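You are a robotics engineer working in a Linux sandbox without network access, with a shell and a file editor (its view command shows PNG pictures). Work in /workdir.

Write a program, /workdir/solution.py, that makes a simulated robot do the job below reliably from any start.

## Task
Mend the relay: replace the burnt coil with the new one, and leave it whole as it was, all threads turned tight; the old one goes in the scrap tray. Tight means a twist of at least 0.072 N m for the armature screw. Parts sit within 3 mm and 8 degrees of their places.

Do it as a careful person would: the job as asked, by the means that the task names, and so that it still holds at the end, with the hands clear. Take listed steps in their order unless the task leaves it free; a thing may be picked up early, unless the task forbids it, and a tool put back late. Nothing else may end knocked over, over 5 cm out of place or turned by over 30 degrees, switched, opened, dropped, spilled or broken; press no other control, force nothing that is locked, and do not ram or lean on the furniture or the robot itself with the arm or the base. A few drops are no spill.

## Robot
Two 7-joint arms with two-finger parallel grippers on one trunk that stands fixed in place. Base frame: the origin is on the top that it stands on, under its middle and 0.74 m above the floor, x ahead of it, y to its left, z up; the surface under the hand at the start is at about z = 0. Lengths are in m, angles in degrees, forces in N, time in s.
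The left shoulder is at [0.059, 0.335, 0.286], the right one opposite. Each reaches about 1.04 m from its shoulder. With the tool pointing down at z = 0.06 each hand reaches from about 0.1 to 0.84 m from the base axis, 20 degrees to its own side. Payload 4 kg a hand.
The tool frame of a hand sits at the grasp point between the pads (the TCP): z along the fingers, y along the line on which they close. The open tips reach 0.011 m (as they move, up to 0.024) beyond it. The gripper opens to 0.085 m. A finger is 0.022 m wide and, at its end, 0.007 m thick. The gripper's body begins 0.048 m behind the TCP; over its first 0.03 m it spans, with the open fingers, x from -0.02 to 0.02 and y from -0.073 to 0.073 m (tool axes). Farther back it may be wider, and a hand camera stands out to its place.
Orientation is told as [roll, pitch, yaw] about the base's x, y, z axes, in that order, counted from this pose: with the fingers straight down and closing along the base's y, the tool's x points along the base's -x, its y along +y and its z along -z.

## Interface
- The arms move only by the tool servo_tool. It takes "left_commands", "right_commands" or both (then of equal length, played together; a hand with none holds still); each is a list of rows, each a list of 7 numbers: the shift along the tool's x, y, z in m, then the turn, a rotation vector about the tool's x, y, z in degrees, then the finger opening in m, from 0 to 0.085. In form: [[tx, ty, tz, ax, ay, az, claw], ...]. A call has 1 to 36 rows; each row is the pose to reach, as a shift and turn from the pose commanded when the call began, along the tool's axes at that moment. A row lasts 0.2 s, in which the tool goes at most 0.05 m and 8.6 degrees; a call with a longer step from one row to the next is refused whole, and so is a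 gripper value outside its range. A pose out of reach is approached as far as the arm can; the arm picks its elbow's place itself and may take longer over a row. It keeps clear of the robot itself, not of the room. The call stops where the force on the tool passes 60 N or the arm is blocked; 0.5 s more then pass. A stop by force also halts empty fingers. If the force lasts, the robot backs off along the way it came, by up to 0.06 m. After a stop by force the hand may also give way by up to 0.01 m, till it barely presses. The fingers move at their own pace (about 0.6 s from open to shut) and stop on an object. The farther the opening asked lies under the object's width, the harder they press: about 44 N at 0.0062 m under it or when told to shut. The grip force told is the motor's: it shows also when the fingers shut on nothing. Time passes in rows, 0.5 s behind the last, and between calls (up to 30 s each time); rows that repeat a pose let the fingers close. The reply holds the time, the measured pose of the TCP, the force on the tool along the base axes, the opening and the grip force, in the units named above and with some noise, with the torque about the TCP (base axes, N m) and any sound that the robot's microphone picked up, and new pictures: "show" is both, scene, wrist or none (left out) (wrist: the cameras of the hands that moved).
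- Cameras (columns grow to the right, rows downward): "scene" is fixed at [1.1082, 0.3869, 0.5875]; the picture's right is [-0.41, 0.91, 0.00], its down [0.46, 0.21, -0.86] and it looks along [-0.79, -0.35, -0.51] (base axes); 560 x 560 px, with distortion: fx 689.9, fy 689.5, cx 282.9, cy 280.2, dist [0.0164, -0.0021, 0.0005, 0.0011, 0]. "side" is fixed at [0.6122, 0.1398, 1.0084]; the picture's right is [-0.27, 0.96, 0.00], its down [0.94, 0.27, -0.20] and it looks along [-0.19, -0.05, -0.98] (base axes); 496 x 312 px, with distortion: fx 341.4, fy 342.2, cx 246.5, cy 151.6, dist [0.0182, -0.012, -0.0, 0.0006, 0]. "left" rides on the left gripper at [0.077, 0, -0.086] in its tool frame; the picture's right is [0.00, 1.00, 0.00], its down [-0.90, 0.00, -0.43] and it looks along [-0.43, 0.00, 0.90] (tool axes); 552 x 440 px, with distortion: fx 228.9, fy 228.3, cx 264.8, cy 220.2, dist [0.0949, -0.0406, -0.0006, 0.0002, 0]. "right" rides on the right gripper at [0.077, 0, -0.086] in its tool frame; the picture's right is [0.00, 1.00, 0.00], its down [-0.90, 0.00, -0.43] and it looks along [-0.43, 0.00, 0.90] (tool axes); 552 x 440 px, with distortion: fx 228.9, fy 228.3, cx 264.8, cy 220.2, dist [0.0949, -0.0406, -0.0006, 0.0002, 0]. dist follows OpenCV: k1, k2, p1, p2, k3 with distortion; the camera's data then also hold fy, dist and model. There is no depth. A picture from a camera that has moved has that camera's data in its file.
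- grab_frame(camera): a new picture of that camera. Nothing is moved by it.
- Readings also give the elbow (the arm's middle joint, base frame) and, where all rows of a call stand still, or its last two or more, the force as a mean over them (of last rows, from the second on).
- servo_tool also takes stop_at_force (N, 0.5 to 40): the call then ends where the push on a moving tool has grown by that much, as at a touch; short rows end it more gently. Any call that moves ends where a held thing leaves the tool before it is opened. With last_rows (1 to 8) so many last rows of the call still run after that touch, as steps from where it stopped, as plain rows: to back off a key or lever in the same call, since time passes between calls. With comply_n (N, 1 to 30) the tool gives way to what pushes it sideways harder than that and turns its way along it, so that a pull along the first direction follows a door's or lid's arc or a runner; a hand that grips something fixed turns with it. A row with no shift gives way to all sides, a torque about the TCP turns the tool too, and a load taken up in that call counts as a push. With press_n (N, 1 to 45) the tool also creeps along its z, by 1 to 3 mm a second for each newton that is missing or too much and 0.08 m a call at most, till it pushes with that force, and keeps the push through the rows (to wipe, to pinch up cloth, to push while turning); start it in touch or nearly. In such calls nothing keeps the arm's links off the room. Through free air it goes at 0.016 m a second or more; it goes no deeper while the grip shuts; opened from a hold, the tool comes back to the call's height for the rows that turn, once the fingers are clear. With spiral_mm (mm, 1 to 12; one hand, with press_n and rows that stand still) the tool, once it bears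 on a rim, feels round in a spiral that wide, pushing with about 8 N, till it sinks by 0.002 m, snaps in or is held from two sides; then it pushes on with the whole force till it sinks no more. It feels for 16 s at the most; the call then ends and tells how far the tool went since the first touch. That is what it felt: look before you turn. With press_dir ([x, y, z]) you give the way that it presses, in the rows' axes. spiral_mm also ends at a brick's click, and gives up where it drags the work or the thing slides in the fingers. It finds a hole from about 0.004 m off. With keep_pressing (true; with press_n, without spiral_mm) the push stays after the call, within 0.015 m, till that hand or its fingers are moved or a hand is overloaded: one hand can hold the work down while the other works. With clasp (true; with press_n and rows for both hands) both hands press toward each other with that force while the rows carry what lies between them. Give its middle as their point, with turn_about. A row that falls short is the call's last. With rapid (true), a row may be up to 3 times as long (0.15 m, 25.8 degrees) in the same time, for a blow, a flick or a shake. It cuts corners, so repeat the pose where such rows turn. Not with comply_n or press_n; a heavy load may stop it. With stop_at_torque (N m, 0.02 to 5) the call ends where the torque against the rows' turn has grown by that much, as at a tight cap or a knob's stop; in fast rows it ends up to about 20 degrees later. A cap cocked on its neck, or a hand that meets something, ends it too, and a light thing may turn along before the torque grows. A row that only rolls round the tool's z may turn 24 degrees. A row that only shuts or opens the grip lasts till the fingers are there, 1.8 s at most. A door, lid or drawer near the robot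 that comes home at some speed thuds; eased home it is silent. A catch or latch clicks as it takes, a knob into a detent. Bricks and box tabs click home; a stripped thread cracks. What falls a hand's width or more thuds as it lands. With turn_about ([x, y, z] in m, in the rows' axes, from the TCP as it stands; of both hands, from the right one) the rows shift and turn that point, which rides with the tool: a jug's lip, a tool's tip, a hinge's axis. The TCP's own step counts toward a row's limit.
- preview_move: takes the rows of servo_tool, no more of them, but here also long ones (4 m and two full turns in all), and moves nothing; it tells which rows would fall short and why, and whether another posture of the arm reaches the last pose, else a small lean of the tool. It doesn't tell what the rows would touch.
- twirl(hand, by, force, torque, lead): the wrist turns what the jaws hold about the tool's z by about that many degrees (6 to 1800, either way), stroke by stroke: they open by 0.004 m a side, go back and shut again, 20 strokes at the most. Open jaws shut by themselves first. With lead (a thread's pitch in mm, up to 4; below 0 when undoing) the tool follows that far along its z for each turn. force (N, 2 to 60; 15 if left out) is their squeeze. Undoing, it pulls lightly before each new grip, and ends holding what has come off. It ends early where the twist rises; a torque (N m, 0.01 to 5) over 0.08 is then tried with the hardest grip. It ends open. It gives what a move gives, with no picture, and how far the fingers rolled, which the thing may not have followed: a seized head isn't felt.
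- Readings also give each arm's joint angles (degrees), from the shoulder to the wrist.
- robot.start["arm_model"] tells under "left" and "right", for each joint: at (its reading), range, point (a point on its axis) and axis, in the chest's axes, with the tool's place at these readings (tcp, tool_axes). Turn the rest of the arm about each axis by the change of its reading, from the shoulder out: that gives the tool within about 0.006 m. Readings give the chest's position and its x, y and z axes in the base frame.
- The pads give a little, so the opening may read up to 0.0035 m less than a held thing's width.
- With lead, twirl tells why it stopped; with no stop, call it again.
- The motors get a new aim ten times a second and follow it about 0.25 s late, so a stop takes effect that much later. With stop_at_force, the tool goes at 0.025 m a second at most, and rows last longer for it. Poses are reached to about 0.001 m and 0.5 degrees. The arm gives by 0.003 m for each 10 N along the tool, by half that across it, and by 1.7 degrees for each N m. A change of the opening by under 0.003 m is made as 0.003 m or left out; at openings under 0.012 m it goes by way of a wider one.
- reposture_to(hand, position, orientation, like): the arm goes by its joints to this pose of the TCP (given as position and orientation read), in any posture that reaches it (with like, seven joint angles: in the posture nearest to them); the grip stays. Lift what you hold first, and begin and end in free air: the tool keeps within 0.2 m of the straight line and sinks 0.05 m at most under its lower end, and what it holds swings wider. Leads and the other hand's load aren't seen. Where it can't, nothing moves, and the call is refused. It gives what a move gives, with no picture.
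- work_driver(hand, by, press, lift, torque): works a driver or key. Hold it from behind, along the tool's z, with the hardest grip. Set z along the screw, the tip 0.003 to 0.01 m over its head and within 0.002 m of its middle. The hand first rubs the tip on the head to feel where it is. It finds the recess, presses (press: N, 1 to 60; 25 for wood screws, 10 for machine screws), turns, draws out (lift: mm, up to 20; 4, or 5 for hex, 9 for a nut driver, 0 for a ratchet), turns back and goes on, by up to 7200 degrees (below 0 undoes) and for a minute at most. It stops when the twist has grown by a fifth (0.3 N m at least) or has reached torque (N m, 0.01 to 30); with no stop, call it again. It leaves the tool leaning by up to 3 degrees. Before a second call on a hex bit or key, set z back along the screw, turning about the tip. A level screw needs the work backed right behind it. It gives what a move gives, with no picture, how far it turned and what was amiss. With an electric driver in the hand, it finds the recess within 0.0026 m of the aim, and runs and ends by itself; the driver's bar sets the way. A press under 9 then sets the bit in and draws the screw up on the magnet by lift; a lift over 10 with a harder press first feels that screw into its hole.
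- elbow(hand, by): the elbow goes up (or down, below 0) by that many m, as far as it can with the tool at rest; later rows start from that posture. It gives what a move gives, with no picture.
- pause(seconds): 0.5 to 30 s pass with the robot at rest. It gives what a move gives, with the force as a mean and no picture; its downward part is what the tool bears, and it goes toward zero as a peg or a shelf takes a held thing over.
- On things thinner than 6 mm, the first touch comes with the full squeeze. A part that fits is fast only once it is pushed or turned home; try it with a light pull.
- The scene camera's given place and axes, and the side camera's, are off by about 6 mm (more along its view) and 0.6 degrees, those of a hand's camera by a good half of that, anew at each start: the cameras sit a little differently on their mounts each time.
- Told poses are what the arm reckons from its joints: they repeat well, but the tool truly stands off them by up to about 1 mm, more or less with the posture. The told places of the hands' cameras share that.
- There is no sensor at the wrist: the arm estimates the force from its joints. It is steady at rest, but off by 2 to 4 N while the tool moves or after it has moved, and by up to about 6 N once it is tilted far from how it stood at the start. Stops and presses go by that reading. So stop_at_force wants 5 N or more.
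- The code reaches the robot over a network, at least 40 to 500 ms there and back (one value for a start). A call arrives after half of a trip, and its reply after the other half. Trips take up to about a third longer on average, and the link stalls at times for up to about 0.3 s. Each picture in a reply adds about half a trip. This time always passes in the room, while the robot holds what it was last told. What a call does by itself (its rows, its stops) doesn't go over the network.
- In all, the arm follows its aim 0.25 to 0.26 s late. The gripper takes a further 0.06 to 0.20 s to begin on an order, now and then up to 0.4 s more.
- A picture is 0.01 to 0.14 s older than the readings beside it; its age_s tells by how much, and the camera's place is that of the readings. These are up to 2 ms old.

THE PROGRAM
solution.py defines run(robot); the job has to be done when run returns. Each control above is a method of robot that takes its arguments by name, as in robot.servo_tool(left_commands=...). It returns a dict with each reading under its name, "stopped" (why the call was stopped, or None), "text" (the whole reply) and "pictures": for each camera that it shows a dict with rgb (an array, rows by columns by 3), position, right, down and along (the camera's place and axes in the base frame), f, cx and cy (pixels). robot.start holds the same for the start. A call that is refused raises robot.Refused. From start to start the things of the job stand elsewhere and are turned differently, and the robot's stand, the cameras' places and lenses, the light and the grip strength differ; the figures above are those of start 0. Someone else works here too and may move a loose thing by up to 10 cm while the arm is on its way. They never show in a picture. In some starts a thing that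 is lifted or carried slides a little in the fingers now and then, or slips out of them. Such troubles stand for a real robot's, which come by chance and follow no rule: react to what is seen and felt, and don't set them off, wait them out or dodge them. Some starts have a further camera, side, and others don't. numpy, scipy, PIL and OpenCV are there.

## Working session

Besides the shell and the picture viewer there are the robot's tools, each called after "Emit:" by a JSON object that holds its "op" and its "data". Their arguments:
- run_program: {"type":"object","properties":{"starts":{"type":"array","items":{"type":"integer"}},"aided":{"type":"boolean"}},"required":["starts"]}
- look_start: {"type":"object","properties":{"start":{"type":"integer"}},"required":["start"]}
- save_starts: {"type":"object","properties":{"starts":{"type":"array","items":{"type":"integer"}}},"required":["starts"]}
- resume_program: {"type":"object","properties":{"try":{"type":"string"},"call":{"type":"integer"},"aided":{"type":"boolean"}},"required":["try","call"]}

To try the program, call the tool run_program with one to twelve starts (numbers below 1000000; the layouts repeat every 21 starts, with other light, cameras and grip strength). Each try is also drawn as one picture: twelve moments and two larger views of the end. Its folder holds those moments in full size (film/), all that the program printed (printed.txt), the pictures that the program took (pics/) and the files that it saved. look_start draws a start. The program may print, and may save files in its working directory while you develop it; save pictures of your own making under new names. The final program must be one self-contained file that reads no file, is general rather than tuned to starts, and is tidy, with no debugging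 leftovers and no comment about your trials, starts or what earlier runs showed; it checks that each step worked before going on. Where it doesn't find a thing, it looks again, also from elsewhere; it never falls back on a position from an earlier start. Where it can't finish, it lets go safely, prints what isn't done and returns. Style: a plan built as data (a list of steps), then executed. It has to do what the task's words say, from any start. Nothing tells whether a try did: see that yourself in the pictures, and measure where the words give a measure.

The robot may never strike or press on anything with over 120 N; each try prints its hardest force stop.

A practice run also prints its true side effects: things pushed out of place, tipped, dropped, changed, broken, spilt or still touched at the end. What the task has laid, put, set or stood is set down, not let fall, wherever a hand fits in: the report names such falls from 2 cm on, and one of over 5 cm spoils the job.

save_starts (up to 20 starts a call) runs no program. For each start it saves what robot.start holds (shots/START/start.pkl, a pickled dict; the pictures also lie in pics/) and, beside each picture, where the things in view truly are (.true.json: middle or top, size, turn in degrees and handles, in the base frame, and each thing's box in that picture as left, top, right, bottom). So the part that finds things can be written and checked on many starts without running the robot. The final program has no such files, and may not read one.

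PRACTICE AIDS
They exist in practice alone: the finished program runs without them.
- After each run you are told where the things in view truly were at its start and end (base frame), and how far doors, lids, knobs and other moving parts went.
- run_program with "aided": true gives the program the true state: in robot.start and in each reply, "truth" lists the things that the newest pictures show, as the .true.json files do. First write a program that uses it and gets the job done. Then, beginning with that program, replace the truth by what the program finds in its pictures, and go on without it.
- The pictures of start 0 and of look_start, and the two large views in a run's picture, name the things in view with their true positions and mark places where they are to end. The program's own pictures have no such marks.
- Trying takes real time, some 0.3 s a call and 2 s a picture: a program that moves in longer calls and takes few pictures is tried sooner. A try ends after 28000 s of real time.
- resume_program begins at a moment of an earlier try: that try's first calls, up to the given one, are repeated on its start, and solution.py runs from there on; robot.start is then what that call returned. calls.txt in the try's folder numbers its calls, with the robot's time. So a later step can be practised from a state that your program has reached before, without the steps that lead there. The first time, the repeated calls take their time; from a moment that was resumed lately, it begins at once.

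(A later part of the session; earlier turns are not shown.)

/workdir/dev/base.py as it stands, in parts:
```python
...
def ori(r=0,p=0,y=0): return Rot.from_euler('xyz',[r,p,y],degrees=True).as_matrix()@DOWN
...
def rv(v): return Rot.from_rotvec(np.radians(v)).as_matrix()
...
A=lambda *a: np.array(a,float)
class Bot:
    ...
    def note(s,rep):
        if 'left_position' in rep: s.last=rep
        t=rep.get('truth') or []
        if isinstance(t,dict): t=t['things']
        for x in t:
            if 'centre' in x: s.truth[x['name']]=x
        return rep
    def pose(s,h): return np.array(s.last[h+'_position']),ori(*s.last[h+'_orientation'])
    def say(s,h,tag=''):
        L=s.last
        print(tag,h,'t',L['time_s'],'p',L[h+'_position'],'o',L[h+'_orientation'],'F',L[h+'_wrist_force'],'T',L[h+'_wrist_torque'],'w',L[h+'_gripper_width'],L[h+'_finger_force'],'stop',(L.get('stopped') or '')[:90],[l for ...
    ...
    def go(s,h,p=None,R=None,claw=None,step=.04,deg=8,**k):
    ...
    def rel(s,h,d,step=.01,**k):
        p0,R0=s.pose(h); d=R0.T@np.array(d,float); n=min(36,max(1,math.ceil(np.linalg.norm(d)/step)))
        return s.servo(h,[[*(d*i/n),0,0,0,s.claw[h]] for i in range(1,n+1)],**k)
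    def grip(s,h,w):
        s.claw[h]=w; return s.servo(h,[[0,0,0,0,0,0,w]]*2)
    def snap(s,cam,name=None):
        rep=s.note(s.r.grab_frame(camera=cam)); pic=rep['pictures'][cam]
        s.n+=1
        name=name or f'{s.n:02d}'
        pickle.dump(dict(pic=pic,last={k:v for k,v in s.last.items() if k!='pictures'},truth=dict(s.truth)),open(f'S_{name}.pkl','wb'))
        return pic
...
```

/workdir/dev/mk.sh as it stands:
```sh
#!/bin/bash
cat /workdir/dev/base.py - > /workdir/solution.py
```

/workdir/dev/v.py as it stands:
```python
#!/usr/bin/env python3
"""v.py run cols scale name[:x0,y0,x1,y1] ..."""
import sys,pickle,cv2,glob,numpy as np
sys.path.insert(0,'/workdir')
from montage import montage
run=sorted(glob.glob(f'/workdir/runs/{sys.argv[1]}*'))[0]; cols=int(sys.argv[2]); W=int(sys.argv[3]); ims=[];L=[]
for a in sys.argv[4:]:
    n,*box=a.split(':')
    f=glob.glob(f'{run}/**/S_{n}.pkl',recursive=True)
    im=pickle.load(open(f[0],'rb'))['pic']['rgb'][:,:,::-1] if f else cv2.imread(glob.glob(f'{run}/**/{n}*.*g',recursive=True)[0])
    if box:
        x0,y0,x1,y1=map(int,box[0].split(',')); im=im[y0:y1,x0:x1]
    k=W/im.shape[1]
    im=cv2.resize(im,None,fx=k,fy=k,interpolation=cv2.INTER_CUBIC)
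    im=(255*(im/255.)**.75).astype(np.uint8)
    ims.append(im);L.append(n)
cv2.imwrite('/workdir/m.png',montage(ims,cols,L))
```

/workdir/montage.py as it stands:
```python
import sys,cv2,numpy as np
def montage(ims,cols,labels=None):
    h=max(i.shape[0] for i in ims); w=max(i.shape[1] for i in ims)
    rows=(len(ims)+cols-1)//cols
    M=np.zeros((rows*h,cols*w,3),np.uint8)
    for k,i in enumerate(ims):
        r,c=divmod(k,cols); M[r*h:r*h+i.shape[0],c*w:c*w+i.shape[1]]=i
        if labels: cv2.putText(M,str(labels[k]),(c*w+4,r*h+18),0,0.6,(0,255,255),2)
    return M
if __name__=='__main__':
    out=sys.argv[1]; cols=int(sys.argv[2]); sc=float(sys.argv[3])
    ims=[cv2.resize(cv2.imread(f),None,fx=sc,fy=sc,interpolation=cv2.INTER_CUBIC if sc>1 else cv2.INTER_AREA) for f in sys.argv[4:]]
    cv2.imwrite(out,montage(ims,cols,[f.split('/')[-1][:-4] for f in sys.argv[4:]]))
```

```bash
cd /workdir; cat >> dev/base.py <<'E'
def Rx(a): return rv([a,0,0])
def Rz(a): return rv([0,0,a])
def J(b,h): print('   joints',h,b.last[h+'_joint angles'],b.last[h+'_elbow'])
E
dev/mk.sh <<'E'
def run(robot):
    b=Bot(robot); T=b.truth; L='left'; R='right'
    b.go(L,A(.45,.1,.25)); b.go(L,A(.45,.35,.3),ori()); 
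    c=A(.232,.132,.015); d=A(1,0,0); rear=c-.102*d
    g=rear+.083*d
    b.go(R,A(.3,-.1,.38),ori(0,0,-90)); J(b,R)
    b.go(R,g+A(0,0,.25),ori(0,0,-179)); J(b,R);b.say(R)
    b.go(R,g+A(0,0,.12),ori(0,0,180),claw=.06); J(b,R);b.say(R); b.snap(R,'drv0')
    b.go(R,g+A(-0.03,0,.06),ori(0,0,180),claw=.06); b.snap(R,'drv1')
    b.go(R,g+A(0,0,.05),ori(0,0,180),claw=.06)
    b.go(R,g+A(0,0,.011),ori(0,0,180),step=.01); b.say(R); b.snap(R,'drv2')
    b.grip(R,0); b.say(R)
    b.rel(R,A(0,0,.2),step=.03); b.say(R); b.snap(R,'drv3'); print(T['cross screwdriver'])
    H=A(.35,.08,.25)
    RG=Rz(20)@Rx(45)@ori(0,0,90)
    b.go(R,H,RG); b.say(R); J(b,R); b.snap(R,'drv4');b.snap('scene','sc1'); print(T['cross screwdriver'])
    pg,RG=b.pose(R)
    d=RG[:,0]; ax=pg+.011*RG[:,2]
    RT=np.column_stack([np.cross(RG[:,2],d),RG[:,2],d])
    pt=ax-.047*d
    b.go(L,pt-.1*d,RT,claw=.05); b.say(L); J(b,L); b.snap(L,'take0')
    b.go(L,pt-.02*d,RT,step=.02); b.go(L,pt,RT,step=.01); b.say(L); b.snap(L,'take1'); b.snap(R,'take1r');b.snap('scene','sc2')
    b.grip(L,0); b.say(L); b.say(R)
    b.grip(R,.06); b.say(L); b.say(R)
    b.rel(R,-.07*RG[:,2],step=.02); b.snap(L,'take2'); b.snap(R,'take2r'); print(T['cross screwdriver'])
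    b.go(R,A(.3,-.2,.38),ori(0,0,150)); J(b,R)
    b.go(L,A(.425,.07,.28),ori()); b.go(L,A(.425,.07,.27),ori()); b.say(L); b.snap(L,'over'); b.snap('scene','sc3'); print(T['cross screwdriver'])
E
```

```text
(no output)
```

Emit:
{"op": "resume_program", "data": {"try": "002_start0", "call": 44, "aided": true}}

```text
start 0: the program ran to its end; ended at 120 s after 34 calls; force stops 0; side effects: relay driver is still touched; picture: runs/004_start0/film.png
truly, at the start (base frame, m): coil middle [0.709, 0.01, 0.029], turned -149.0 degrees; relay armature middle [0.452, 0.07, 0.084], turned -180.0 degrees; armature screw middle [0.425, 0.07, 0.077], turned -180.0 degrees; relay cover middle [0.45, 0.07, 0.06], turned -180.0 degrees; burnt coil middle [0.456, 0.07, 0.053], turned -180.0 degrees; scrap tray top [0.221, -0.025, 0.004], turned 161.0 degrees; leaflet middle [0.414, -0.254, 0.133], turned -177.0 degrees; cross screwdriver middle [0.232, 0.132, 0.015], turned 0.0 degrees; scrap tray middle [0.221, -0.025, 0.015], turned 161.0 degrees
truly, at the end (base frame, m): coil middle [0.709, 0.01, 0.029], turned -149.0 degrees; relay armature middle [0.452, 0.07, 0.084], turned -180.0 degrees; armature screw middle [0.425, 0.07, 0.077], turned -180.0 degrees; relay cover middle [0.45, 0.22, 0.036], turned -180.0 degrees; burnt coil middle [0.456, 0.07, 0.053], turned -180.0 degrees; scrap tray top [0.221, -0.025, 0.004], turned 161.0 degrees; cross screwdriver middle [0.425, 0.068, 0.203], turned -86.0 degrees; leaflet middle [0.414, -0.254, 0.133], turned -177.0 degrees; scrap tray middle [0.221, -0.025, 0.015], turned 161.0 degrees; kitting board middle [0.726, 0.061, 0.008], turned 160.0 degrees
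81.9 p [0.2133, 0.1327, 0.1365] o [-0.2, -0.1, -179.7] F [-0.2, -2.4, 0.9] T [0.17, 0.03, 0.14] w 0.0603 0.0 stop  []
 right t 87.4 p [0.2129, 0.1322, 0.0263] o [0.1, 0.2, -179.7] F [-2.5, -2.7, 0.7] T [0.06, -0.25, 0.07] w 0.0603 0.1 stop  []
 right t 89.9 p [0.2129, 0.1321, 0.0266] o [0.1, 0.2, 179.8] F [-0.1, -2.6, -0.1] T [0.13, 0.16, -0.02] w 0.0281 43.4 stop  []
 right t 92.2 p [0.2125, 0.132, 0.2264] o [0.0, 0.2, 179.8] F [1.2, -1.9, -2.2] T [0.21, 0.28, -0.06] w 0.0281 43.9 stop  []
{'name': 'cross screwdriver', 'centre': [0.232, 0.132, 0.215], 'size': [0.204, 0.034, 0.031], 'yaw': 0.0, 'tilt': 0, 'foot_top_z': [0.199, 0.231], 'handles': [[0.175, 0.132, 0.215]]}
 right t 96.2 p [0.3508, 0.08, 0.2494] o [-0.3, -45.1, 110.3] F [-0.4, -3.3, -2.2] T [0.2, 0.02, -0.12] w 0.0281 43.4 stop  []
   joints right [13.5, 26.7, -21.7, 104.3, -47.1, 50.3, -71.0] [0.243, -0.2921, 0.663]
{'name': 'cross screwdriver', 'centre': [0.352, 0.075, 0.228], 'size': [0.204, 0.034, 0.031], 'yaw': -70.0, 'tilt': 45, 'foot_top_z': [0.145, 0.312], 'handles': [[0.338, 0.113, 0.268]]}
 left t 99.8 p [0.3126, 0.1845, 0.3472] o [-44.3, -0.2, 20.3] F [1.0, -0.5, 3.4] T [0.43, -0.13, -0.05] w 0.05 0.0 stop  []
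   joints left [-76.8, 57.3, -134.4, 126.5, 35.9, 54.4, 92.5] [0.1252, 0.6761, 0.517]
 left t 103.7 p [0.3361, 0.1188, 0.2748] o [-45.2, -0.3, 20.0] F [0.6, -1.0, 2.7] T [0.35, -0.02, 0.01] w 0.05 0.0 stop  []
 left t 107.1 p [0.3361, 0.1189, 0.2747] o [-44.9, -0.3, 20.1] F [0.5, -0.9, 4.6] T [0.62, 0.09, 0.04] w 0.0303 43.3 stop  []
 right t 107.1 p [0.3505, 0.0801, 0.2496] o [-0.4, -44.8, 110.5] F [-1.5, -2.6, -2.0] T [0.13, -0.1, -0.23] w 0.0278 43.9 stop  []
 left t 108.8 p [0.3361, 0.1185, 0.2746] o [-45.0, -0.4, 20.0] F [0.9, -0.1, 2.9] T [0.27, 0.07, -0.11] w 0.0296 43.5 stop  []
 right t 108.8 p [0.3505, 0.08, 0.2494] o [-0.3, -45.3, 110.4] F [-0.4, -3.8, -1.0] T [0.35, 0.06, -0.21] w 0.0603 0.1 stop  []
{'name': 'cross screwdriver', 'centre': [0.353, 0.073, 0.229], 'size': [0.204, 0.034, 0.031], 'yaw': -69.0, 'tilt': 43, 'foot_top_z': [0.147, 0.31], 'handles': [[0.339, 0.112, 0.267]]}
   joints right [8.5, -5.8, -17.0, 98.1, -1.7, 87.0, -55.4] [0.0169, -0.3419, 0.7039]
 left t 118.2 p [0.425, 0.0704, 0.2702] o [0.1, -0.1, 0.3] F [1.5, 0.3, 0.7] T [0.12, 0.06, 0.04] w 0.0296 43.6 stop  []
{'name': 'cross screwdriver', 'centre': [0.425, 0.068, 0.203], 'size': [0.204, 0.034, 0.031], 'yaw': -86.0, 'tilt': 88, 'foot_top_z': [0.1, 0.305], 'handles': [[0.424, 0.07, 0.259]]}
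```

```bash
cd /workdir; head -5 runs/004_start0/printed.txt; dev/v.py 004 4 500 drv0 drv1 drv2 drv4 take0 take1 take1r take2 take2r over sc2 sc3
```

```text
   joints right [9.3, 4.4, -37.0, 89.4, 2.5, 87.1, 43.5] [0.0891, -0.3319, 0.706]
   joints right [59.8, 27.6, -19.1, 80.2, 9.3, 73.9, -78.7] [0.162, -0.1659, 0.6599]
 right t 80.1 p [0.2121, 0.1311, 0.263] o [0.2, 0.2, -179.2] F [-0.2, -3.5, 0.1] T [0.46, 0.05, -0.17] w 0.0851 0.0 stop  []
   joints right [60.7, 35.4, -16.7, 92.5, 11.7, 53.8, -81.2] [0.183, -0.1219, 0.63]
 right t 81.9 p [0.2133, 0.1327, 0.1365] o [-0.2, -0.1, -179.7] F [-0.2, -2.4, 0.9] T [0.17, 0.03, 0.14] w 0.0603 0.0 stop  []
```

View /workdir/m.png

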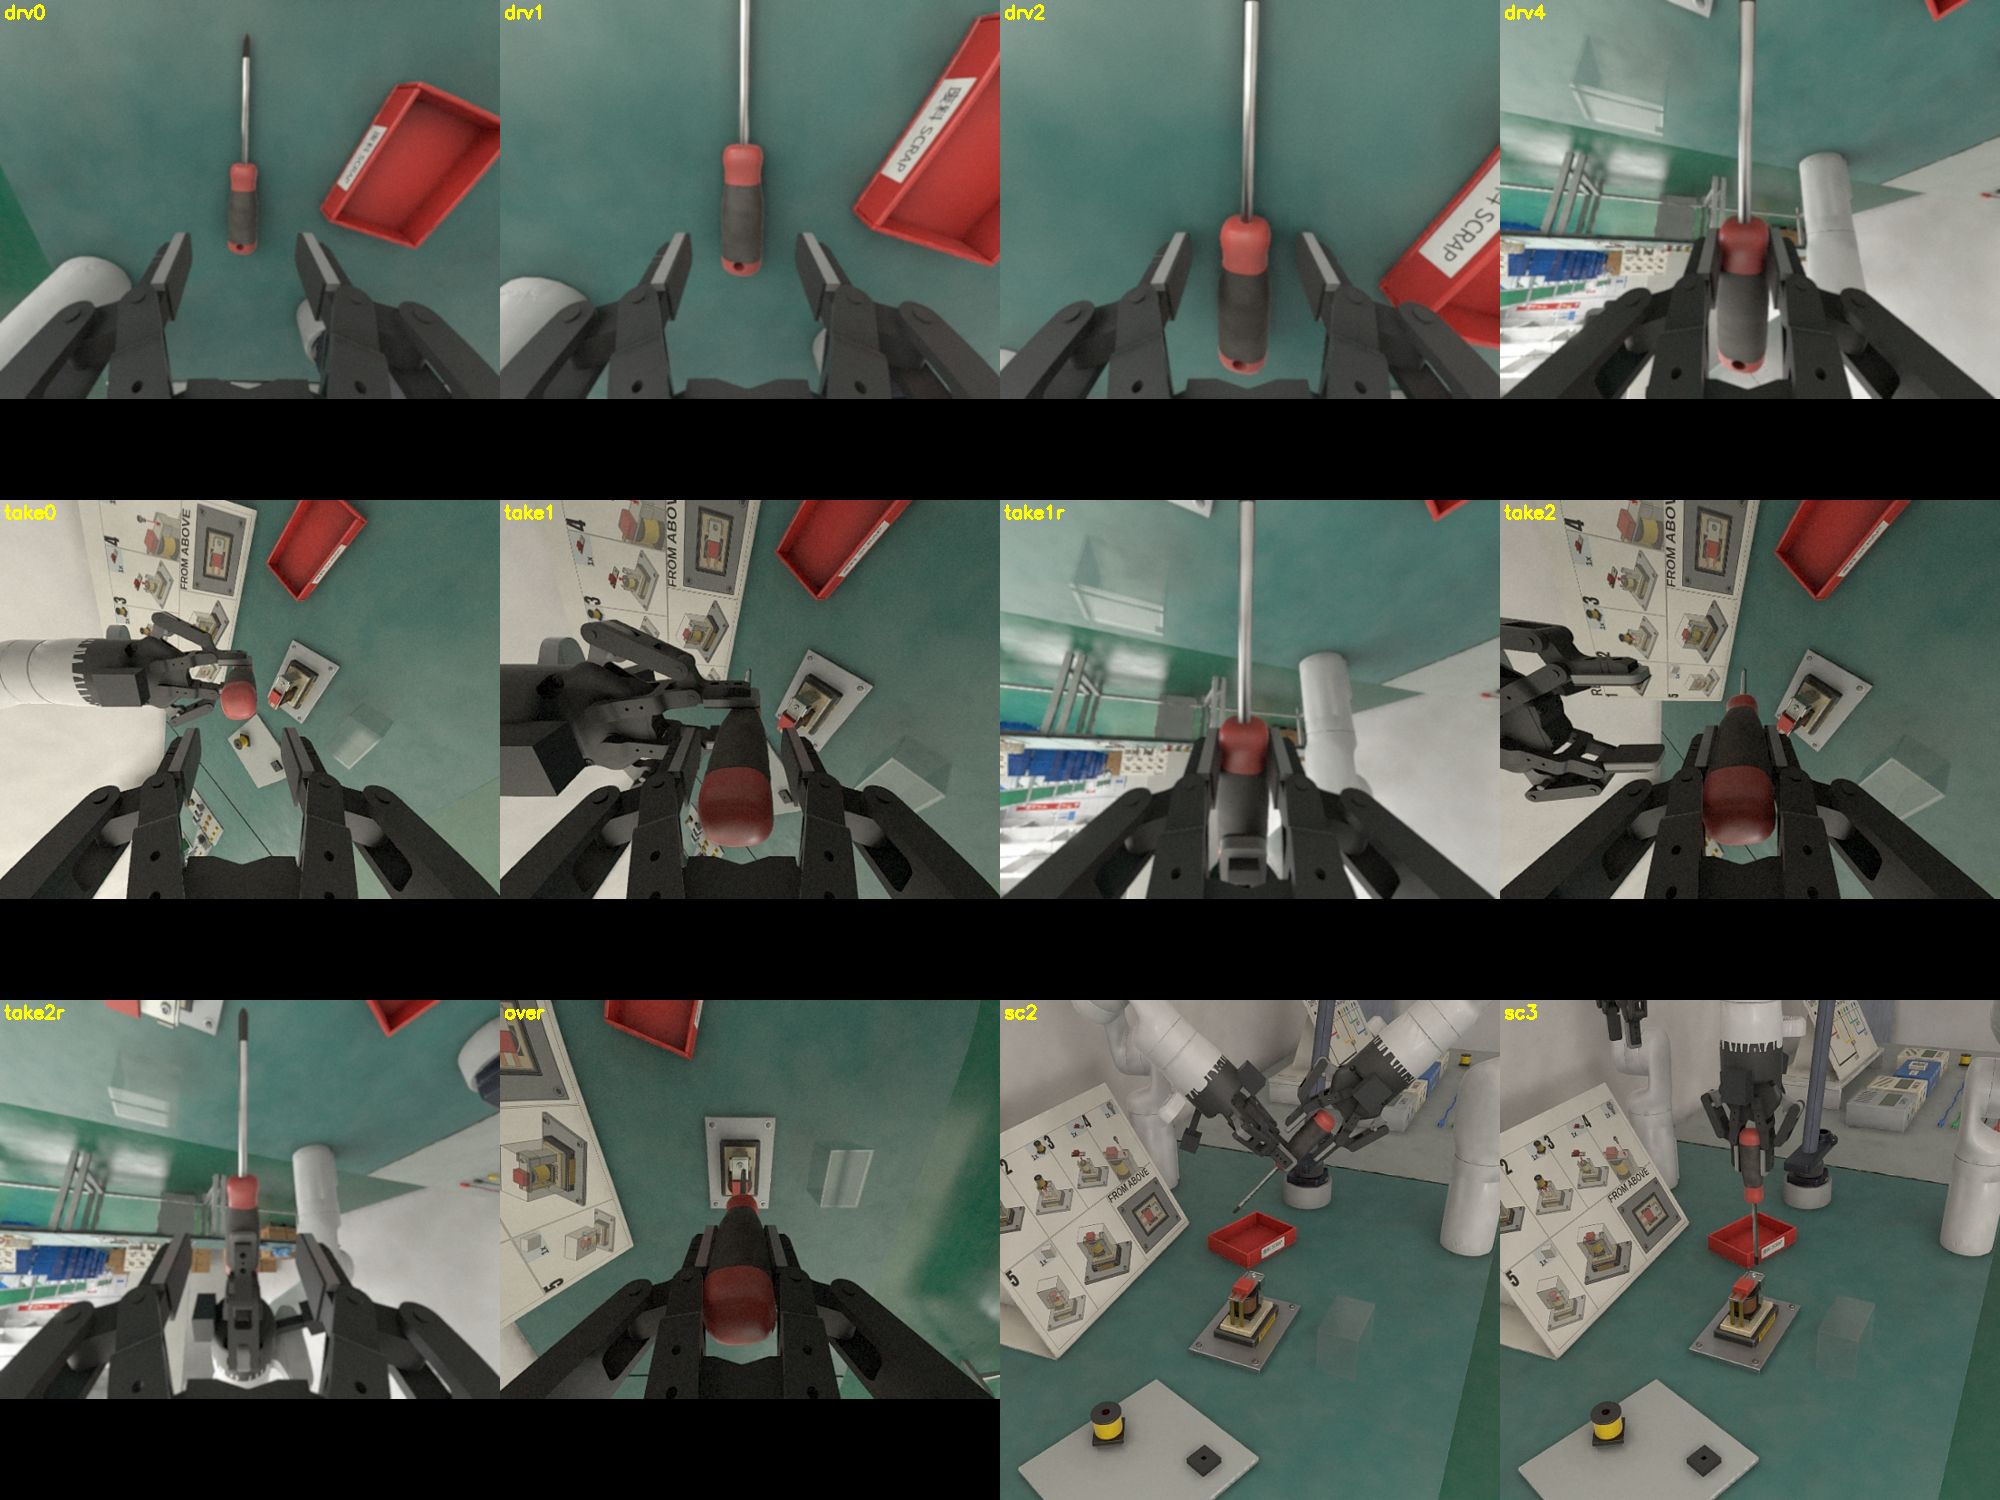

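```bash
cd /workdir; cat >> dev/base.py <<'E'
def extra(rep): return {k:v for k,v in rep.items() if not k.startswith(('left','right','text','pict','truth','chest'))}
def tt(T,*n):
    for k in n: t=T[k]; print('   TRUE',k,t['centre'],t['yaw'],t['tilt'],t['foot_top_z'])
E
dev/mk.sh <<'E'
def run(robot):
    b=Bot(robot); T=b.truth; L='left'; R='right'
    b.go(L,A(.4248,.075,.258),ori());b.go(L,A(.4248,.075,.258),ori()); b.say(L); b.snap(L,'over'); tt(T,'cross screwdriver')
    for i in range(3):
        rep=b.note(robot.work_driver(hand=L,by=-1080,press=10,lift=4)); b.say(L,'wd'); print(extra(rep))
        b.snap(L,f'wd{i}'); b.snap('scene',f'sc{i}'); tt(T,'cross screwdriver','armature screw','relay armature'); J(b,L)
E
```

```text
(no output)
```

Emit:
{"op": "resume_program", "data": {"try": "004_start0", "call": 78, "aided": true}}

```text
start 0: the program ran to its end; ended at 306 s after 12 calls; force stops 0; side effects: relay driver is still touched; picture: runs/005_start0/film.png
truly, at the start (base frame, m): coil middle [0.709, 0.01, 0.029], turned -149.0 degrees; relay armature middle [0.452, 0.07, 0.084], turned -180.0 degrees; armature screw middle [0.425, 0.07, 0.077], turned -180.0 degrees; relay cover middle [0.45, 0.07, 0.06], turned -180.0 degrees; burnt coil middle [0.456, 0.07, 0.053], turned -180.0 degrees; scrap tray top [0.221, -0.025, 0.004], turned 161.0 degrees; leaflet middle [0.414, -0.254, 0.133], turned -177.0 degrees; cross screwdriver middle [0.232, 0.132, 0.015], turned 0.0 degrees; scrap tray middle [0.221, -0.025, 0.015], turned 161.0 degrees
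truly, at the end (base frame, m): coil middle [0.709, 0.01, 0.029], turned -149.0 degrees; relay armature middle [0.452, 0.07, 0.084], turned 180.0 degrees; armature screw middle [0.425, 0.07, 0.077], turned -180.0 degrees; relay cover middle [0.45, 0.22, 0.036], turned -180.0 degrees; burnt coil middle [0.456, 0.07, 0.053], turned -180.0 degrees; scrap tray top [0.221, -0.025, 0.004], turned 161.0 degrees; cross screwdriver middle [0.43, 0.075, 0.183], turned -41.0 degrees; leaflet middle [0.414, -0.254, 0.133], turned -177.0 degrees; scrap tray middle [0.221, -0.025, 0.015], turned 161.0 degrees; kitting board middle [0.726, 0.061, 0.008], turned 160.0 degrees
 left t 121.8 p [0.4254, 0.0749, 0.2577] o [0.1, 0.0, -0.2] F [1.0, 0.8, 0.4] T [0.04, -0.03, 0.04] w 0.0296 44.3 stop  []
   TRUE cross screwdriver [0.425, 0.073, 0.191] -86.0 88 [0.088, 0.294]
wd left t 185.5 p [0.4249, 0.0793, 0.2489] o [-2.2, -1.0, 69.7] F [1.6, -0.3, 0.7] T [0.11, 0.12, -0.12] w 0.0292 44.1 stop the bit has found no recess ['turned: 0.0', 'stopped: the bit has found no recess']
{'stopped': 'the bit has found no recess', 'time_s': 185.5, 'turned': 0.0}
   TRUE cross screwdriver [0.43, 0.078, 0.182] -10.0 85 [0.079, 0.286]
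   TRUE armature screw [0.425, 0.07, 0.077] -180.0 0 [0.071, 0.084]
   TRUE relay armature [0.452, 0.07, 0.084] 180.0 0 [0.077, 0.09]
   joints left [-1.8, 31.2, -58.4, 91.7, 29.8, 71.8, 48.4] [0.273, 0.3448, 0.6489]
wd left t 240.7 p [0.4289, 0.0813, 0.247] o [-0.7, -0.4, -81.0] F [1.0, 0.6, -0.4] T [0.12, 0.04, -0.03] w 0.0292 44.2 stop the bit has found no recess ['turned: -211.0', 'stopped: the bit has found no recess']
{'stopped': 'the bit has found no recess', 'time_s': 240.7, 'turned': -211.0}
   TRUE cross screwdriver [0.425, 0.08, 0.188] -166.0 86 [0.085, 0.291]
   TRUE armature screw [0.425, 0.07, 0.077] -180.0 0 [0.071, 0.084]
   TRUE relay armature [0.452, 0.07, 0.084] 180.0 0 [0.077, 0.09]
   joints left [17.8, 23.6, -22.4, 90.1, 8.6, 68.3, -140.8] [0.22, 0.285, 0.6721]
wd left t 305.0 p [0.4266, 0.0772, 0.2429] o [-0.3, -0.2, 50.4] F [1.5, 0.4, 0.3] T [0.03, 0.22, -0.04] w 0.0292 43.5 stop the bit has found no recess ['turned: 0.0', 'stopped: the bit has found no recess']
{'stopped': 'the bit has found no recess', 'time_s': 305.0, 'turned': 0.0}
   TRUE cross screwdriver [0.43, 0.075, 0.183] -41.0 86 [0.08, 0.286]
   TRUE armature screw [0.425, 0.07, 0.077] -180.0 0 [0.071, 0.084]
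   TRUE relay armature [0.452, 0.07, 0.084] 180.0 0 [0.077, 0.09]
   joints left [-5.8, 38.8, -69.8, 90.3, 37.3, 77.1, 61.2] [0.316, 0.365, 0.618]
```

```bash
cd /workdir; dev/v.py 005 4 500 over:215,150,315,290 wd0:215,150,315,290 wd1:215,150,315,290 wd2:215,150,315,290 sc0:230,130,340,350 sc1:230,130,340,350 sc2:230,130,340,350; ls runs/005_start0/film
```

```text
00_67s.png
01_73s.png
02_86s.png
03_92s.png
04_104s.png
05_111s.png
06_119s.png
07_185s.png
08_241s.png
09_242s.png
10_306s.png
11_306s.png
```

View /workdir/m.png

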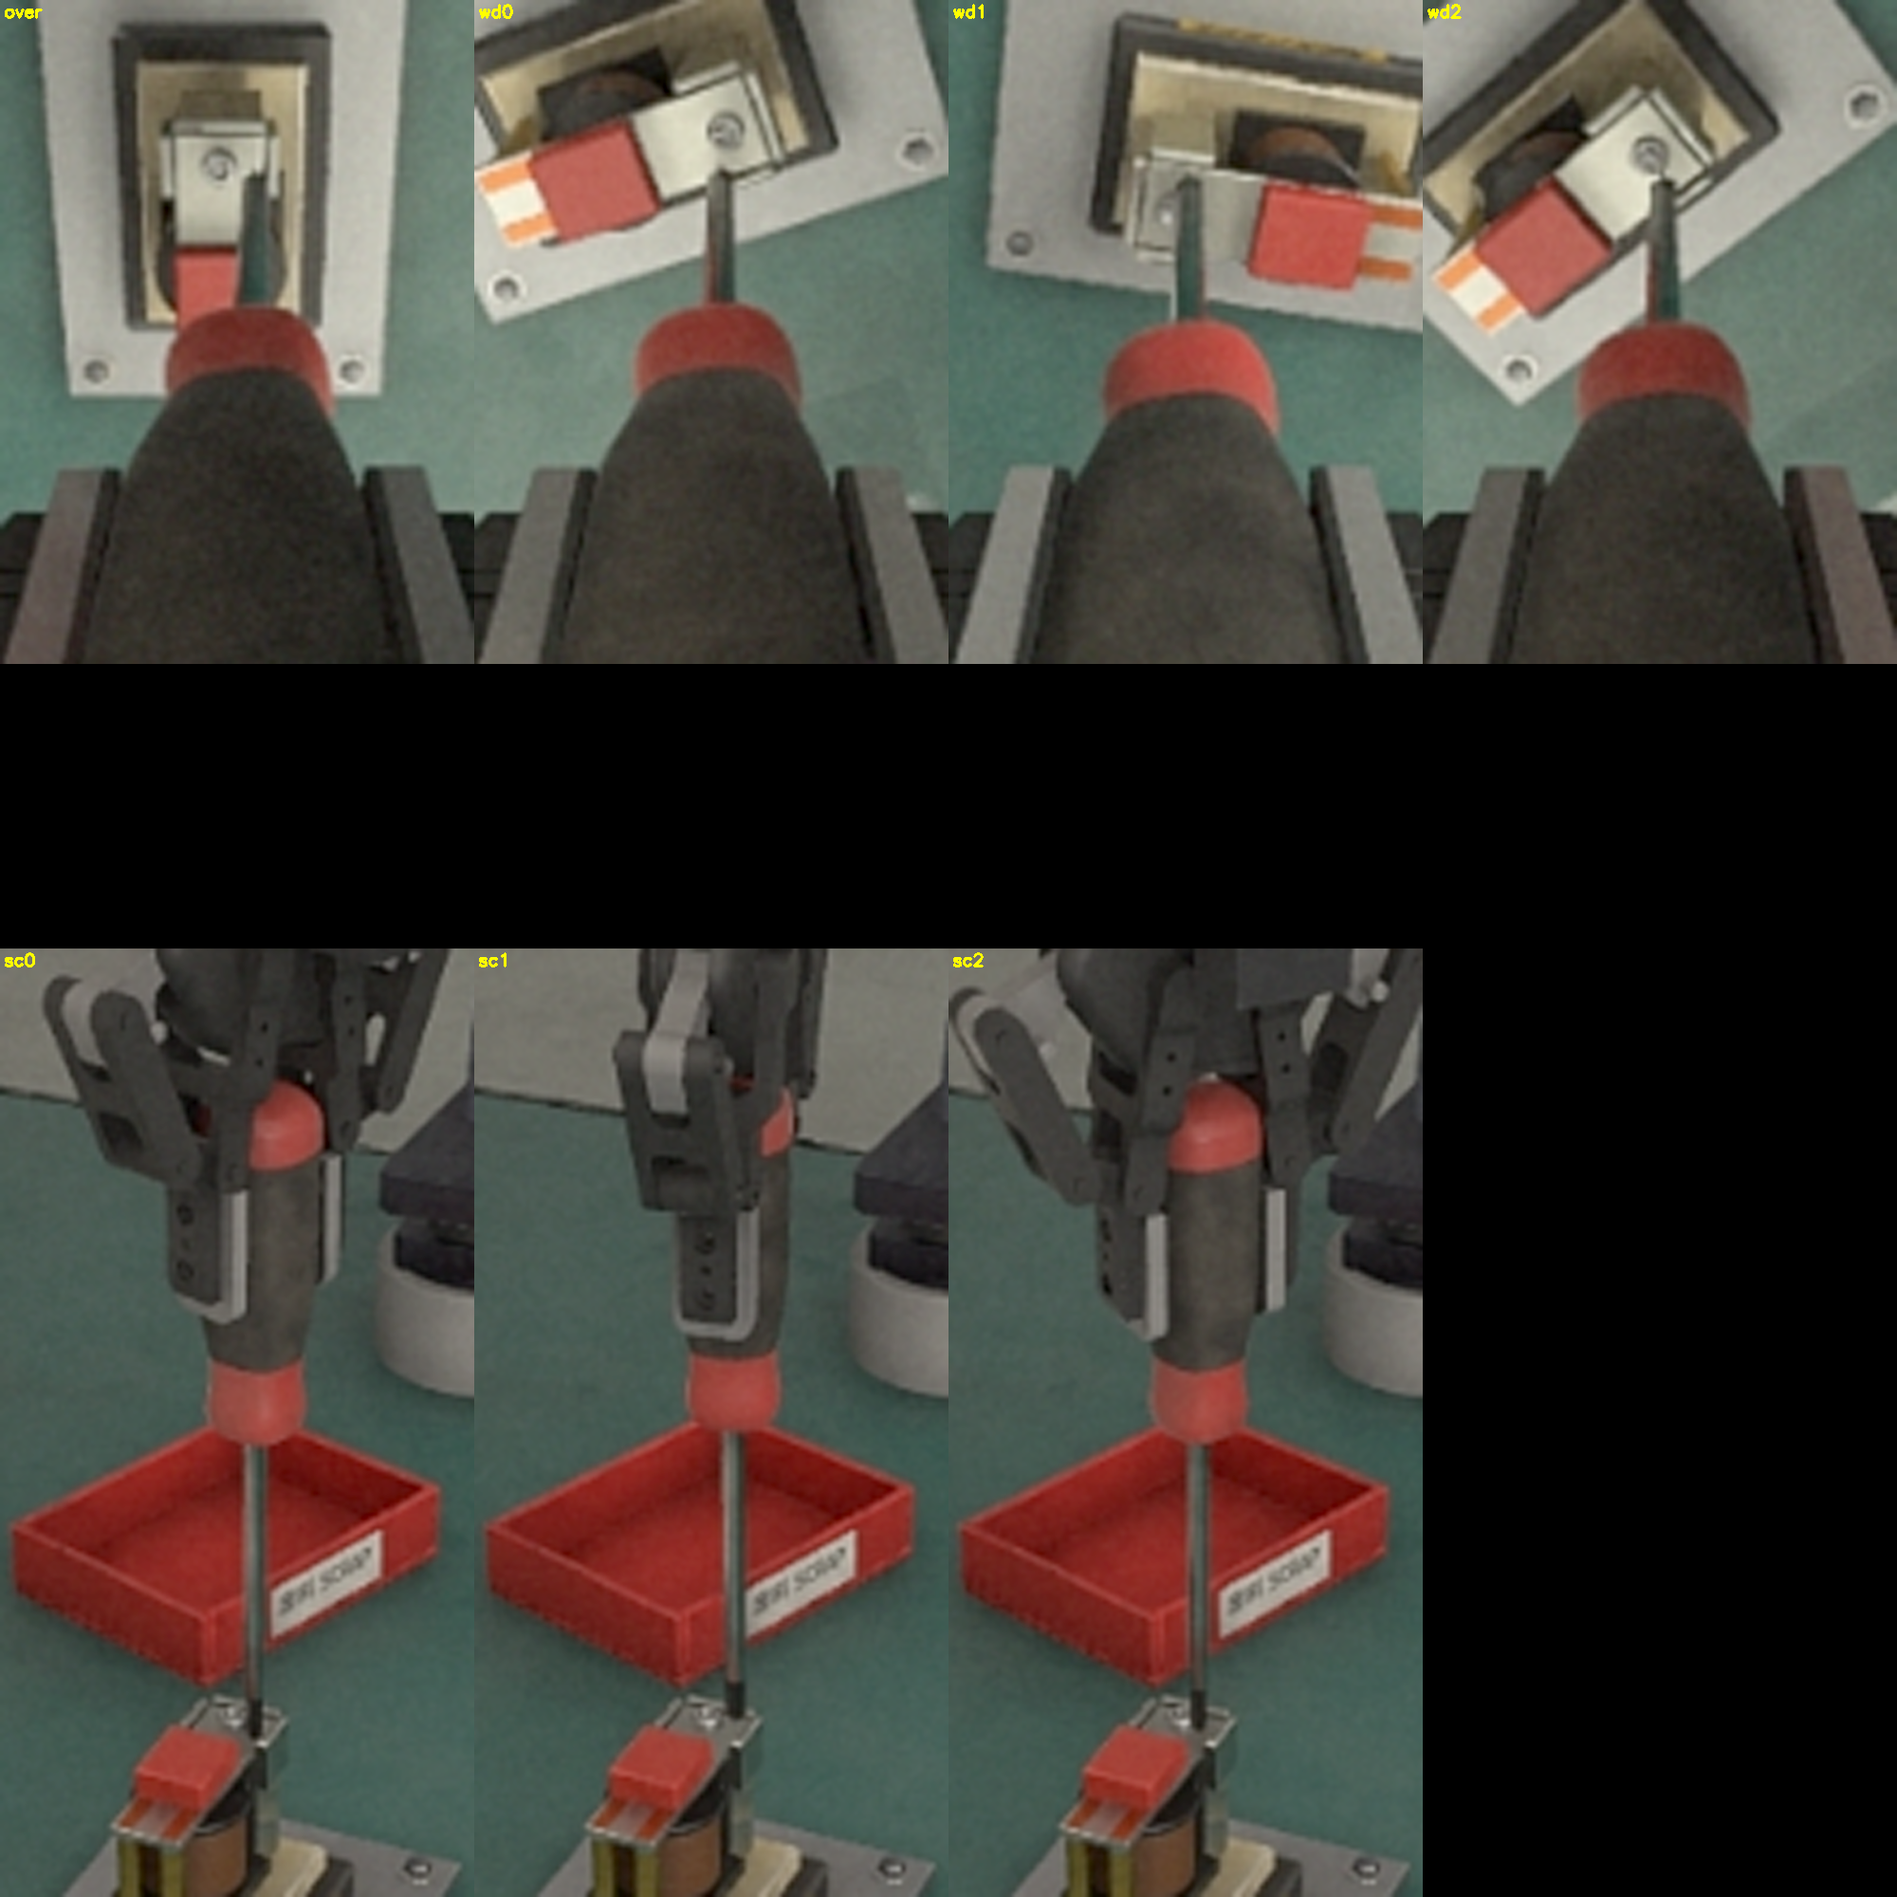

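```bash
cd /workdir; dev/mk.sh <<'E'
def run(robot):
    b=Bot(robot); T=b.truth; L='left'; R='right'
    pg,RG=b.pose(R)
    RG2=RG@rv([0,-3.3,0])
    d=RG2[:,0]; ax=pg+.0125*RG[:,2]
    print(d,RG[:,0],RG[:,2])
    RT=np.column_stack([np.cross(RG2[:,2],d),RG2[:,2],d])
    pt=ax-.047*d
    b.go(L,pt-.1*d,RT,claw=.05)
    b.go(L,pt-.02*d,RT,step=.02); b.go(L,pt,RT,step=.01); b.go(L,pt,RT,step=.01); b.say(L); b.snap(L,'take1')
    b.grip(L,0); b.say(L); b.say(R)
    b.grip(R,.06); b.say(L); b.say(R)
    b.rel(R,-.09*RG[:,2],step=.02); b.snap(L,'take2'); b.snap(R,'take2r'); tt(T,'cross screwdriver')
    b.go(R,A(.3,-.2,.38),ori(0,0,150))
    b.go(L,A(.34,.2,.22),ori()); b.snap(L,'free')
    b.go(L,A(.34,.15,.3),ori())
    b.go(L,A(.425,.07,.28),ori()); b.go(L,A(.425,.07,.259),ori()); b.go(L,A(.425,.07,.259),ori()); b.say(L); b.snap(L,'over'); b.snap('scene','sc3'); tt(T,'cross screwdriver')
E
sed -n 58,70p runs/004_start0/calls.txt
```

```text
58 92.7 s grab_frame
59 96.2 s servo_tool
60 96.7 s grab_frame
61 97.3 s grab_frame
62 99.8 s servo_tool
63 100.2 s grab_frame
64 102.3 s servo_tool
65 103.7 s servo_tool
66 104.1 s grab_frame
67 104.7 s grab_frame
68 105.3 s grab_frame
69 107.1 s servo_tool
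70 108.8 s servo_tool
```

Emit:
{"op": "resume_program", "data": {"try": "004_start0", "call": 59, "aided": true}}

```text
start 0: the program ran to its end; ended at 123 s after 19 calls; force stops 0; side effects: relay driver is still touched; picture: runs/006_start0/film.png
truly, at the start (base frame, m): coil middle [0.709, 0.01, 0.029], turned -149.0 degrees; relay armature middle [0.452, 0.07, 0.084], turned -180.0 degrees; armature screw middle [0.425, 0.07, 0.077], turned -180.0 degrees; relay cover middle [0.45, 0.07, 0.06], turned -180.0 degrees; burnt coil middle [0.456, 0.07, 0.053], turned -180.0 degrees; scrap tray top [0.221, -0.025, 0.004], turned 161.0 degrees; leaflet middle [0.414, -0.254, 0.133], turned -177.0 degrees; cross screwdriver middle [0.232, 0.132, 0.015], turned 0.0 degrees; scrap tray middle [0.221, -0.025, 0.015], turned 161.0 degrees
truly, at the end (base frame, m): coil middle [0.709, 0.01, 0.029], turned -149.0 degrees; relay armature middle [0.452, 0.07, 0.084], turned -180.0 degrees; armature screw middle [0.425, 0.07, 0.077], turned -180.0 degrees; relay cover middle [0.45, 0.22, 0.036], turned -180.0 degrees; burnt coil middle [0.456, 0.07, 0.053], turned -180.0 degrees; scrap tray top [0.221, -0.025, 0.004], turned 161.0 degrees; cross screwdriver middle [0.424, 0.067, 0.193], turned -90.0 degrees; leaflet middle [0.414, -0.254, 0.133], turned -177.0 degrees; scrap tray middle [0.221, -0.025, 0.015], turned 161.0 degrees; kitting board middle [0.726, 0.061, 0.008], turned 160.0 degrees
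[ 0.23062255 -0.622585   -0.74779753] [ 0.24489201 -0.66202914 -0.70833984] [-0.24083422  0.66615153 -0.70586189]
 left t 102.8 p [0.3373, 0.1171, 0.2758] o [-41.9, -0.2, 19.9] F [0.9, -0.2, 3.3] T [0.41, 0.0, -0.17] w 0.05 0.1 stop  []
 left t 105.1 p [0.3371, 0.1179, 0.2753] o [-41.5, -0.2, 20.1] F [1.0, 1.0, 2.5] T [0.65, 0.1, -0.11] w 0.0292 44.0 stop  []
 right t 105.1 p [0.3508, 0.0795, 0.2499] o [-0.4, -45.1, 110.4] F [-0.1, -5.6, -0.4] T [0.01, 0.05, -0.24] w 0.0281 43.7 stop  []
 left t 106.8 p [0.3372, 0.1175, 0.2754] o [-41.7, -0.2, 20.0] F [0.1, -0.6, 1.4] T [0.22, -0.18, 0.01] w 0.0292 43.2 stop  []
 right t 106.8 p [0.3512, 0.0803, 0.2493] o [-0.1, -45.1, 110.2] F [1.2, -2.0, -0.5] T [-0.08, 0.23, -0.12] w 0.0603 0.0 stop  []
   TRUE cross screwdriver [0.353, 0.074, 0.229] -69.0 45 [0.145, 0.312]
 left t 121.1 p [0.4256, 0.0704, 0.2588] o [0.1, 0.1, 0.2] F [2.0, -0.2, 0.3] T [0.01, 0.18, -0.1] w 0.0292 44.0 stop  []
   TRUE cross screwdriver [0.424, 0.067, 0.193] -90.0 87 [0.091, 0.296]
```

```bash
cd /workdir; ls runs; dev/v.py 006 4 500 take1:200,150,330,400 free:215,150,315,290 over:215,150,315,290 sc3:230,130,340,350
```

```text
002_start0
003_start0
004_start0
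005_start0
006_start0
```

View /workdir/m.png

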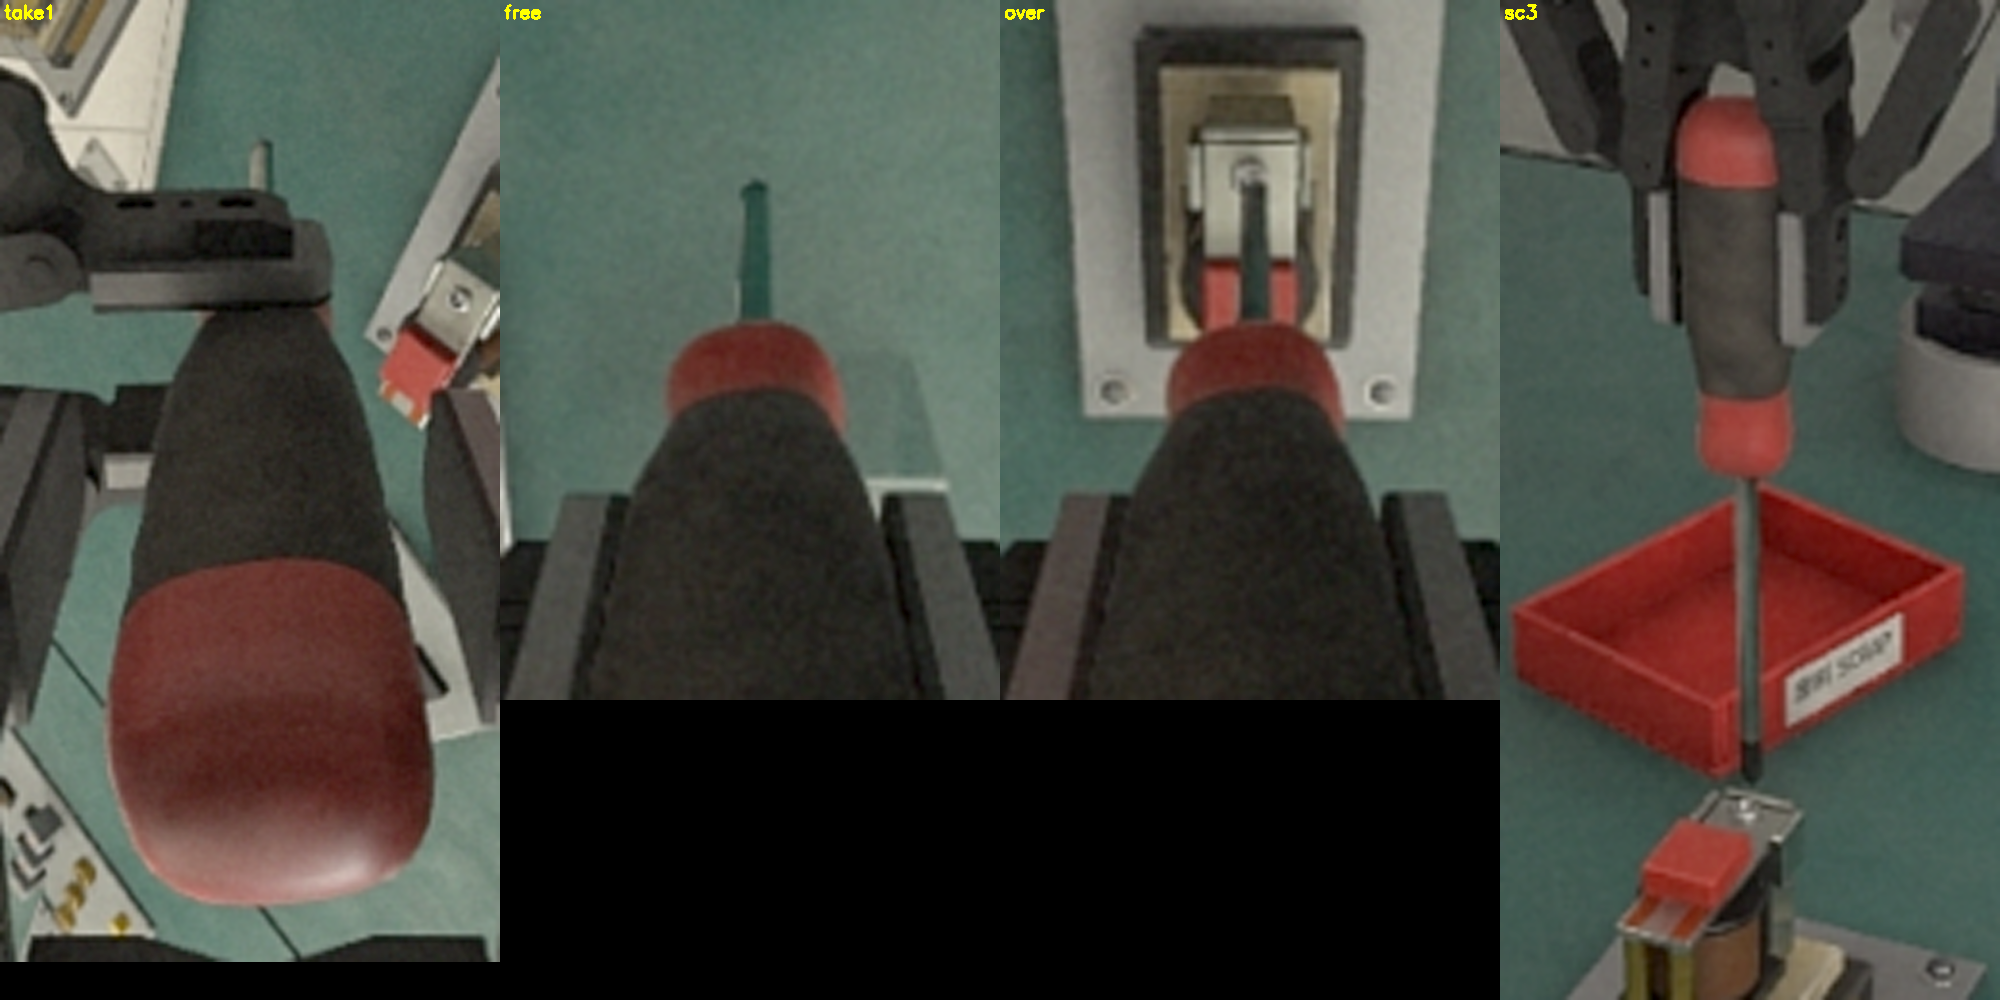

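```bash
cd /workdir; tail -2 runs/006_start0/calls.txt; dev/mk.sh <<'E'
def run(robot):
    b=Bot(robot); T=b.truth; L='left'; R='right'
    for i in range(4):
        rep=b.note(robot.work_driver(hand=L,by=-1080,press=10,lift=4)); b.say(L,'wd')
        b.snap(L,f'wd{i}'); b.snap('scene',f'sc{i}'); tt(T,'cross screwdriver','armature screw'); J(b,L)
E
```

```text
77 121.6 s grab_frame
78 122.2 s grab_frame
```

Emit:
{"op": "resume_program", "data": {"try": "006_start0", "call": 78, "aided": true}}

```text
start 0: the program ran to its end; ended at 322 s after 12 calls; force stops 0; side effects: relay driver is still touched; picture: runs/007_start0/film.png
truly, at the start (base frame, m): coil middle [0.709, 0.01, 0.029], turned -149.0 degrees; relay armature middle [0.452, 0.07, 0.084], turned -180.0 degrees; armature screw middle [0.425, 0.07, 0.077], turned -180.0 degrees; relay cover middle [0.45, 0.07, 0.06], turned -180.0 degrees; burnt coil middle [0.456, 0.07, 0.053], turned -180.0 degrees; scrap tray top [0.221, -0.025, 0.004], turned 161.0 degrees; leaflet middle [0.414, -0.254, 0.133], turned -177.0 degrees; cross screwdriver middle [0.232, 0.132, 0.015], turned 0.0 degrees; scrap tray middle [0.221, -0.025, 0.015], turned 161.0 degrees
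truly, at the end (base frame, m): coil middle [0.709, 0.01, 0.029], turned -149.0 degrees; relay armature middle [0.452, 0.07, 0.084], turned -180.0 degrees; armature screw middle [0.425, 0.07, 0.081], turned -65.0 degrees; relay cover middle [0.45, 0.22, 0.036], turned -180.0 degrees; burnt coil middle [0.456, 0.07, 0.053], turned -180.0 degrees; scrap tray top [0.221, -0.025, 0.004], turned 161.0 degrees; cross screwdriver middle [0.42, 0.069, 0.193], turned -161.0 degrees; leaflet middle [0.414, -0.254, 0.133], turned -177.0 degrees; scrap tray middle [0.221, -0.025, 0.015], turned 161.0 degrees; kitting board middle [0.726, 0.061, 0.008], turned 160.0 degrees
wd left t 178.7 p [0.4237, 0.0705, 0.2521] o [-1.3, -1.6, 1.0] F [1.3, -0.3, 6.2] T [0.31, 0.21, 0.09] w 0.0292 43.7 stop the bit has found no recess ['turned: 0.0', 'stopped: the bit has found no recess']
   TRUE cross screwdriver [0.424, 0.065, 0.187] -82.0 85 [0.084, 0.29]
   TRUE armature screw [0.425, 0.07, 0.078] 12.0 0 [0.071, 0.084]
   joints left [-8.1, 54.5, -95.1, 90.6, 55.8, 92.4, 93.7] [0.3939, 0.3901, 0.5349]
wd left t 214.0 p [0.4234, 0.0723, 0.2431] o [0.0, -1.4, -76.6] F [0.8, 0.3, -0.6] T [0.09, 0.09, 0.05] w 0.0289 43.8 stop the bit has found no recess ['turned: -231.0', 'stopped: the bit has found no recess']
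   TRUE cross screwdriver [0.42, 0.07, 0.19] -153.0 87 [0.087, 0.293]
   TRUE armature screw [0.425, 0.07, 0.079] 119.0 0 [0.072, 0.085]
   joints left [21.5, 22.5, -18.5, 92.0, 6.7, 65.6, -144.7] [0.21, 0.2771, 0.6752]
wd left t 269.1 p [0.4245, 0.0701, 0.2415] o [-0.2, -1.4, 10.5] F [1.3, 1.9, 5.0] T [-0.12, 0.2, -0.06] w 0.0289 43.9 stop the bit has found no recess ['turned: 0.0', 'stopped: the bit has found no recess']
   TRUE cross screwdriver [0.427, 0.067, 0.188] -55.0 87 [0.085, 0.291]
   TRUE armature screw [0.425, 0.07, 0.079] -60.0 0 [0.073, 0.086]
   joints left [-7.1, 52.9, -90.8, 90.8, 54.3, 90.1, 85.5] [0.3878, 0.383, 0.5451]
wd left t 320.7 p [0.4229, 0.0712, 0.2455] o [0.2, 0.0, -78.5] F [0.9, 0.7, -0.6] T [-0.03, -0.01, -0.15] w 0.0289 43.3 stop  ['turned: -776.0']
   TRUE cross screwdriver [0.42, 0.069, 0.193] -161.0 87 [0.09, 0.296]
   TRUE armature screw [0.425, 0.07, 0.081] -65.0 0 [0.074, 0.087]
   joints left [22.7, 23.0, -18.2, 90.6, 7.8, 67.5, -144.1] [0.2122, 0.272, 0.674]
```

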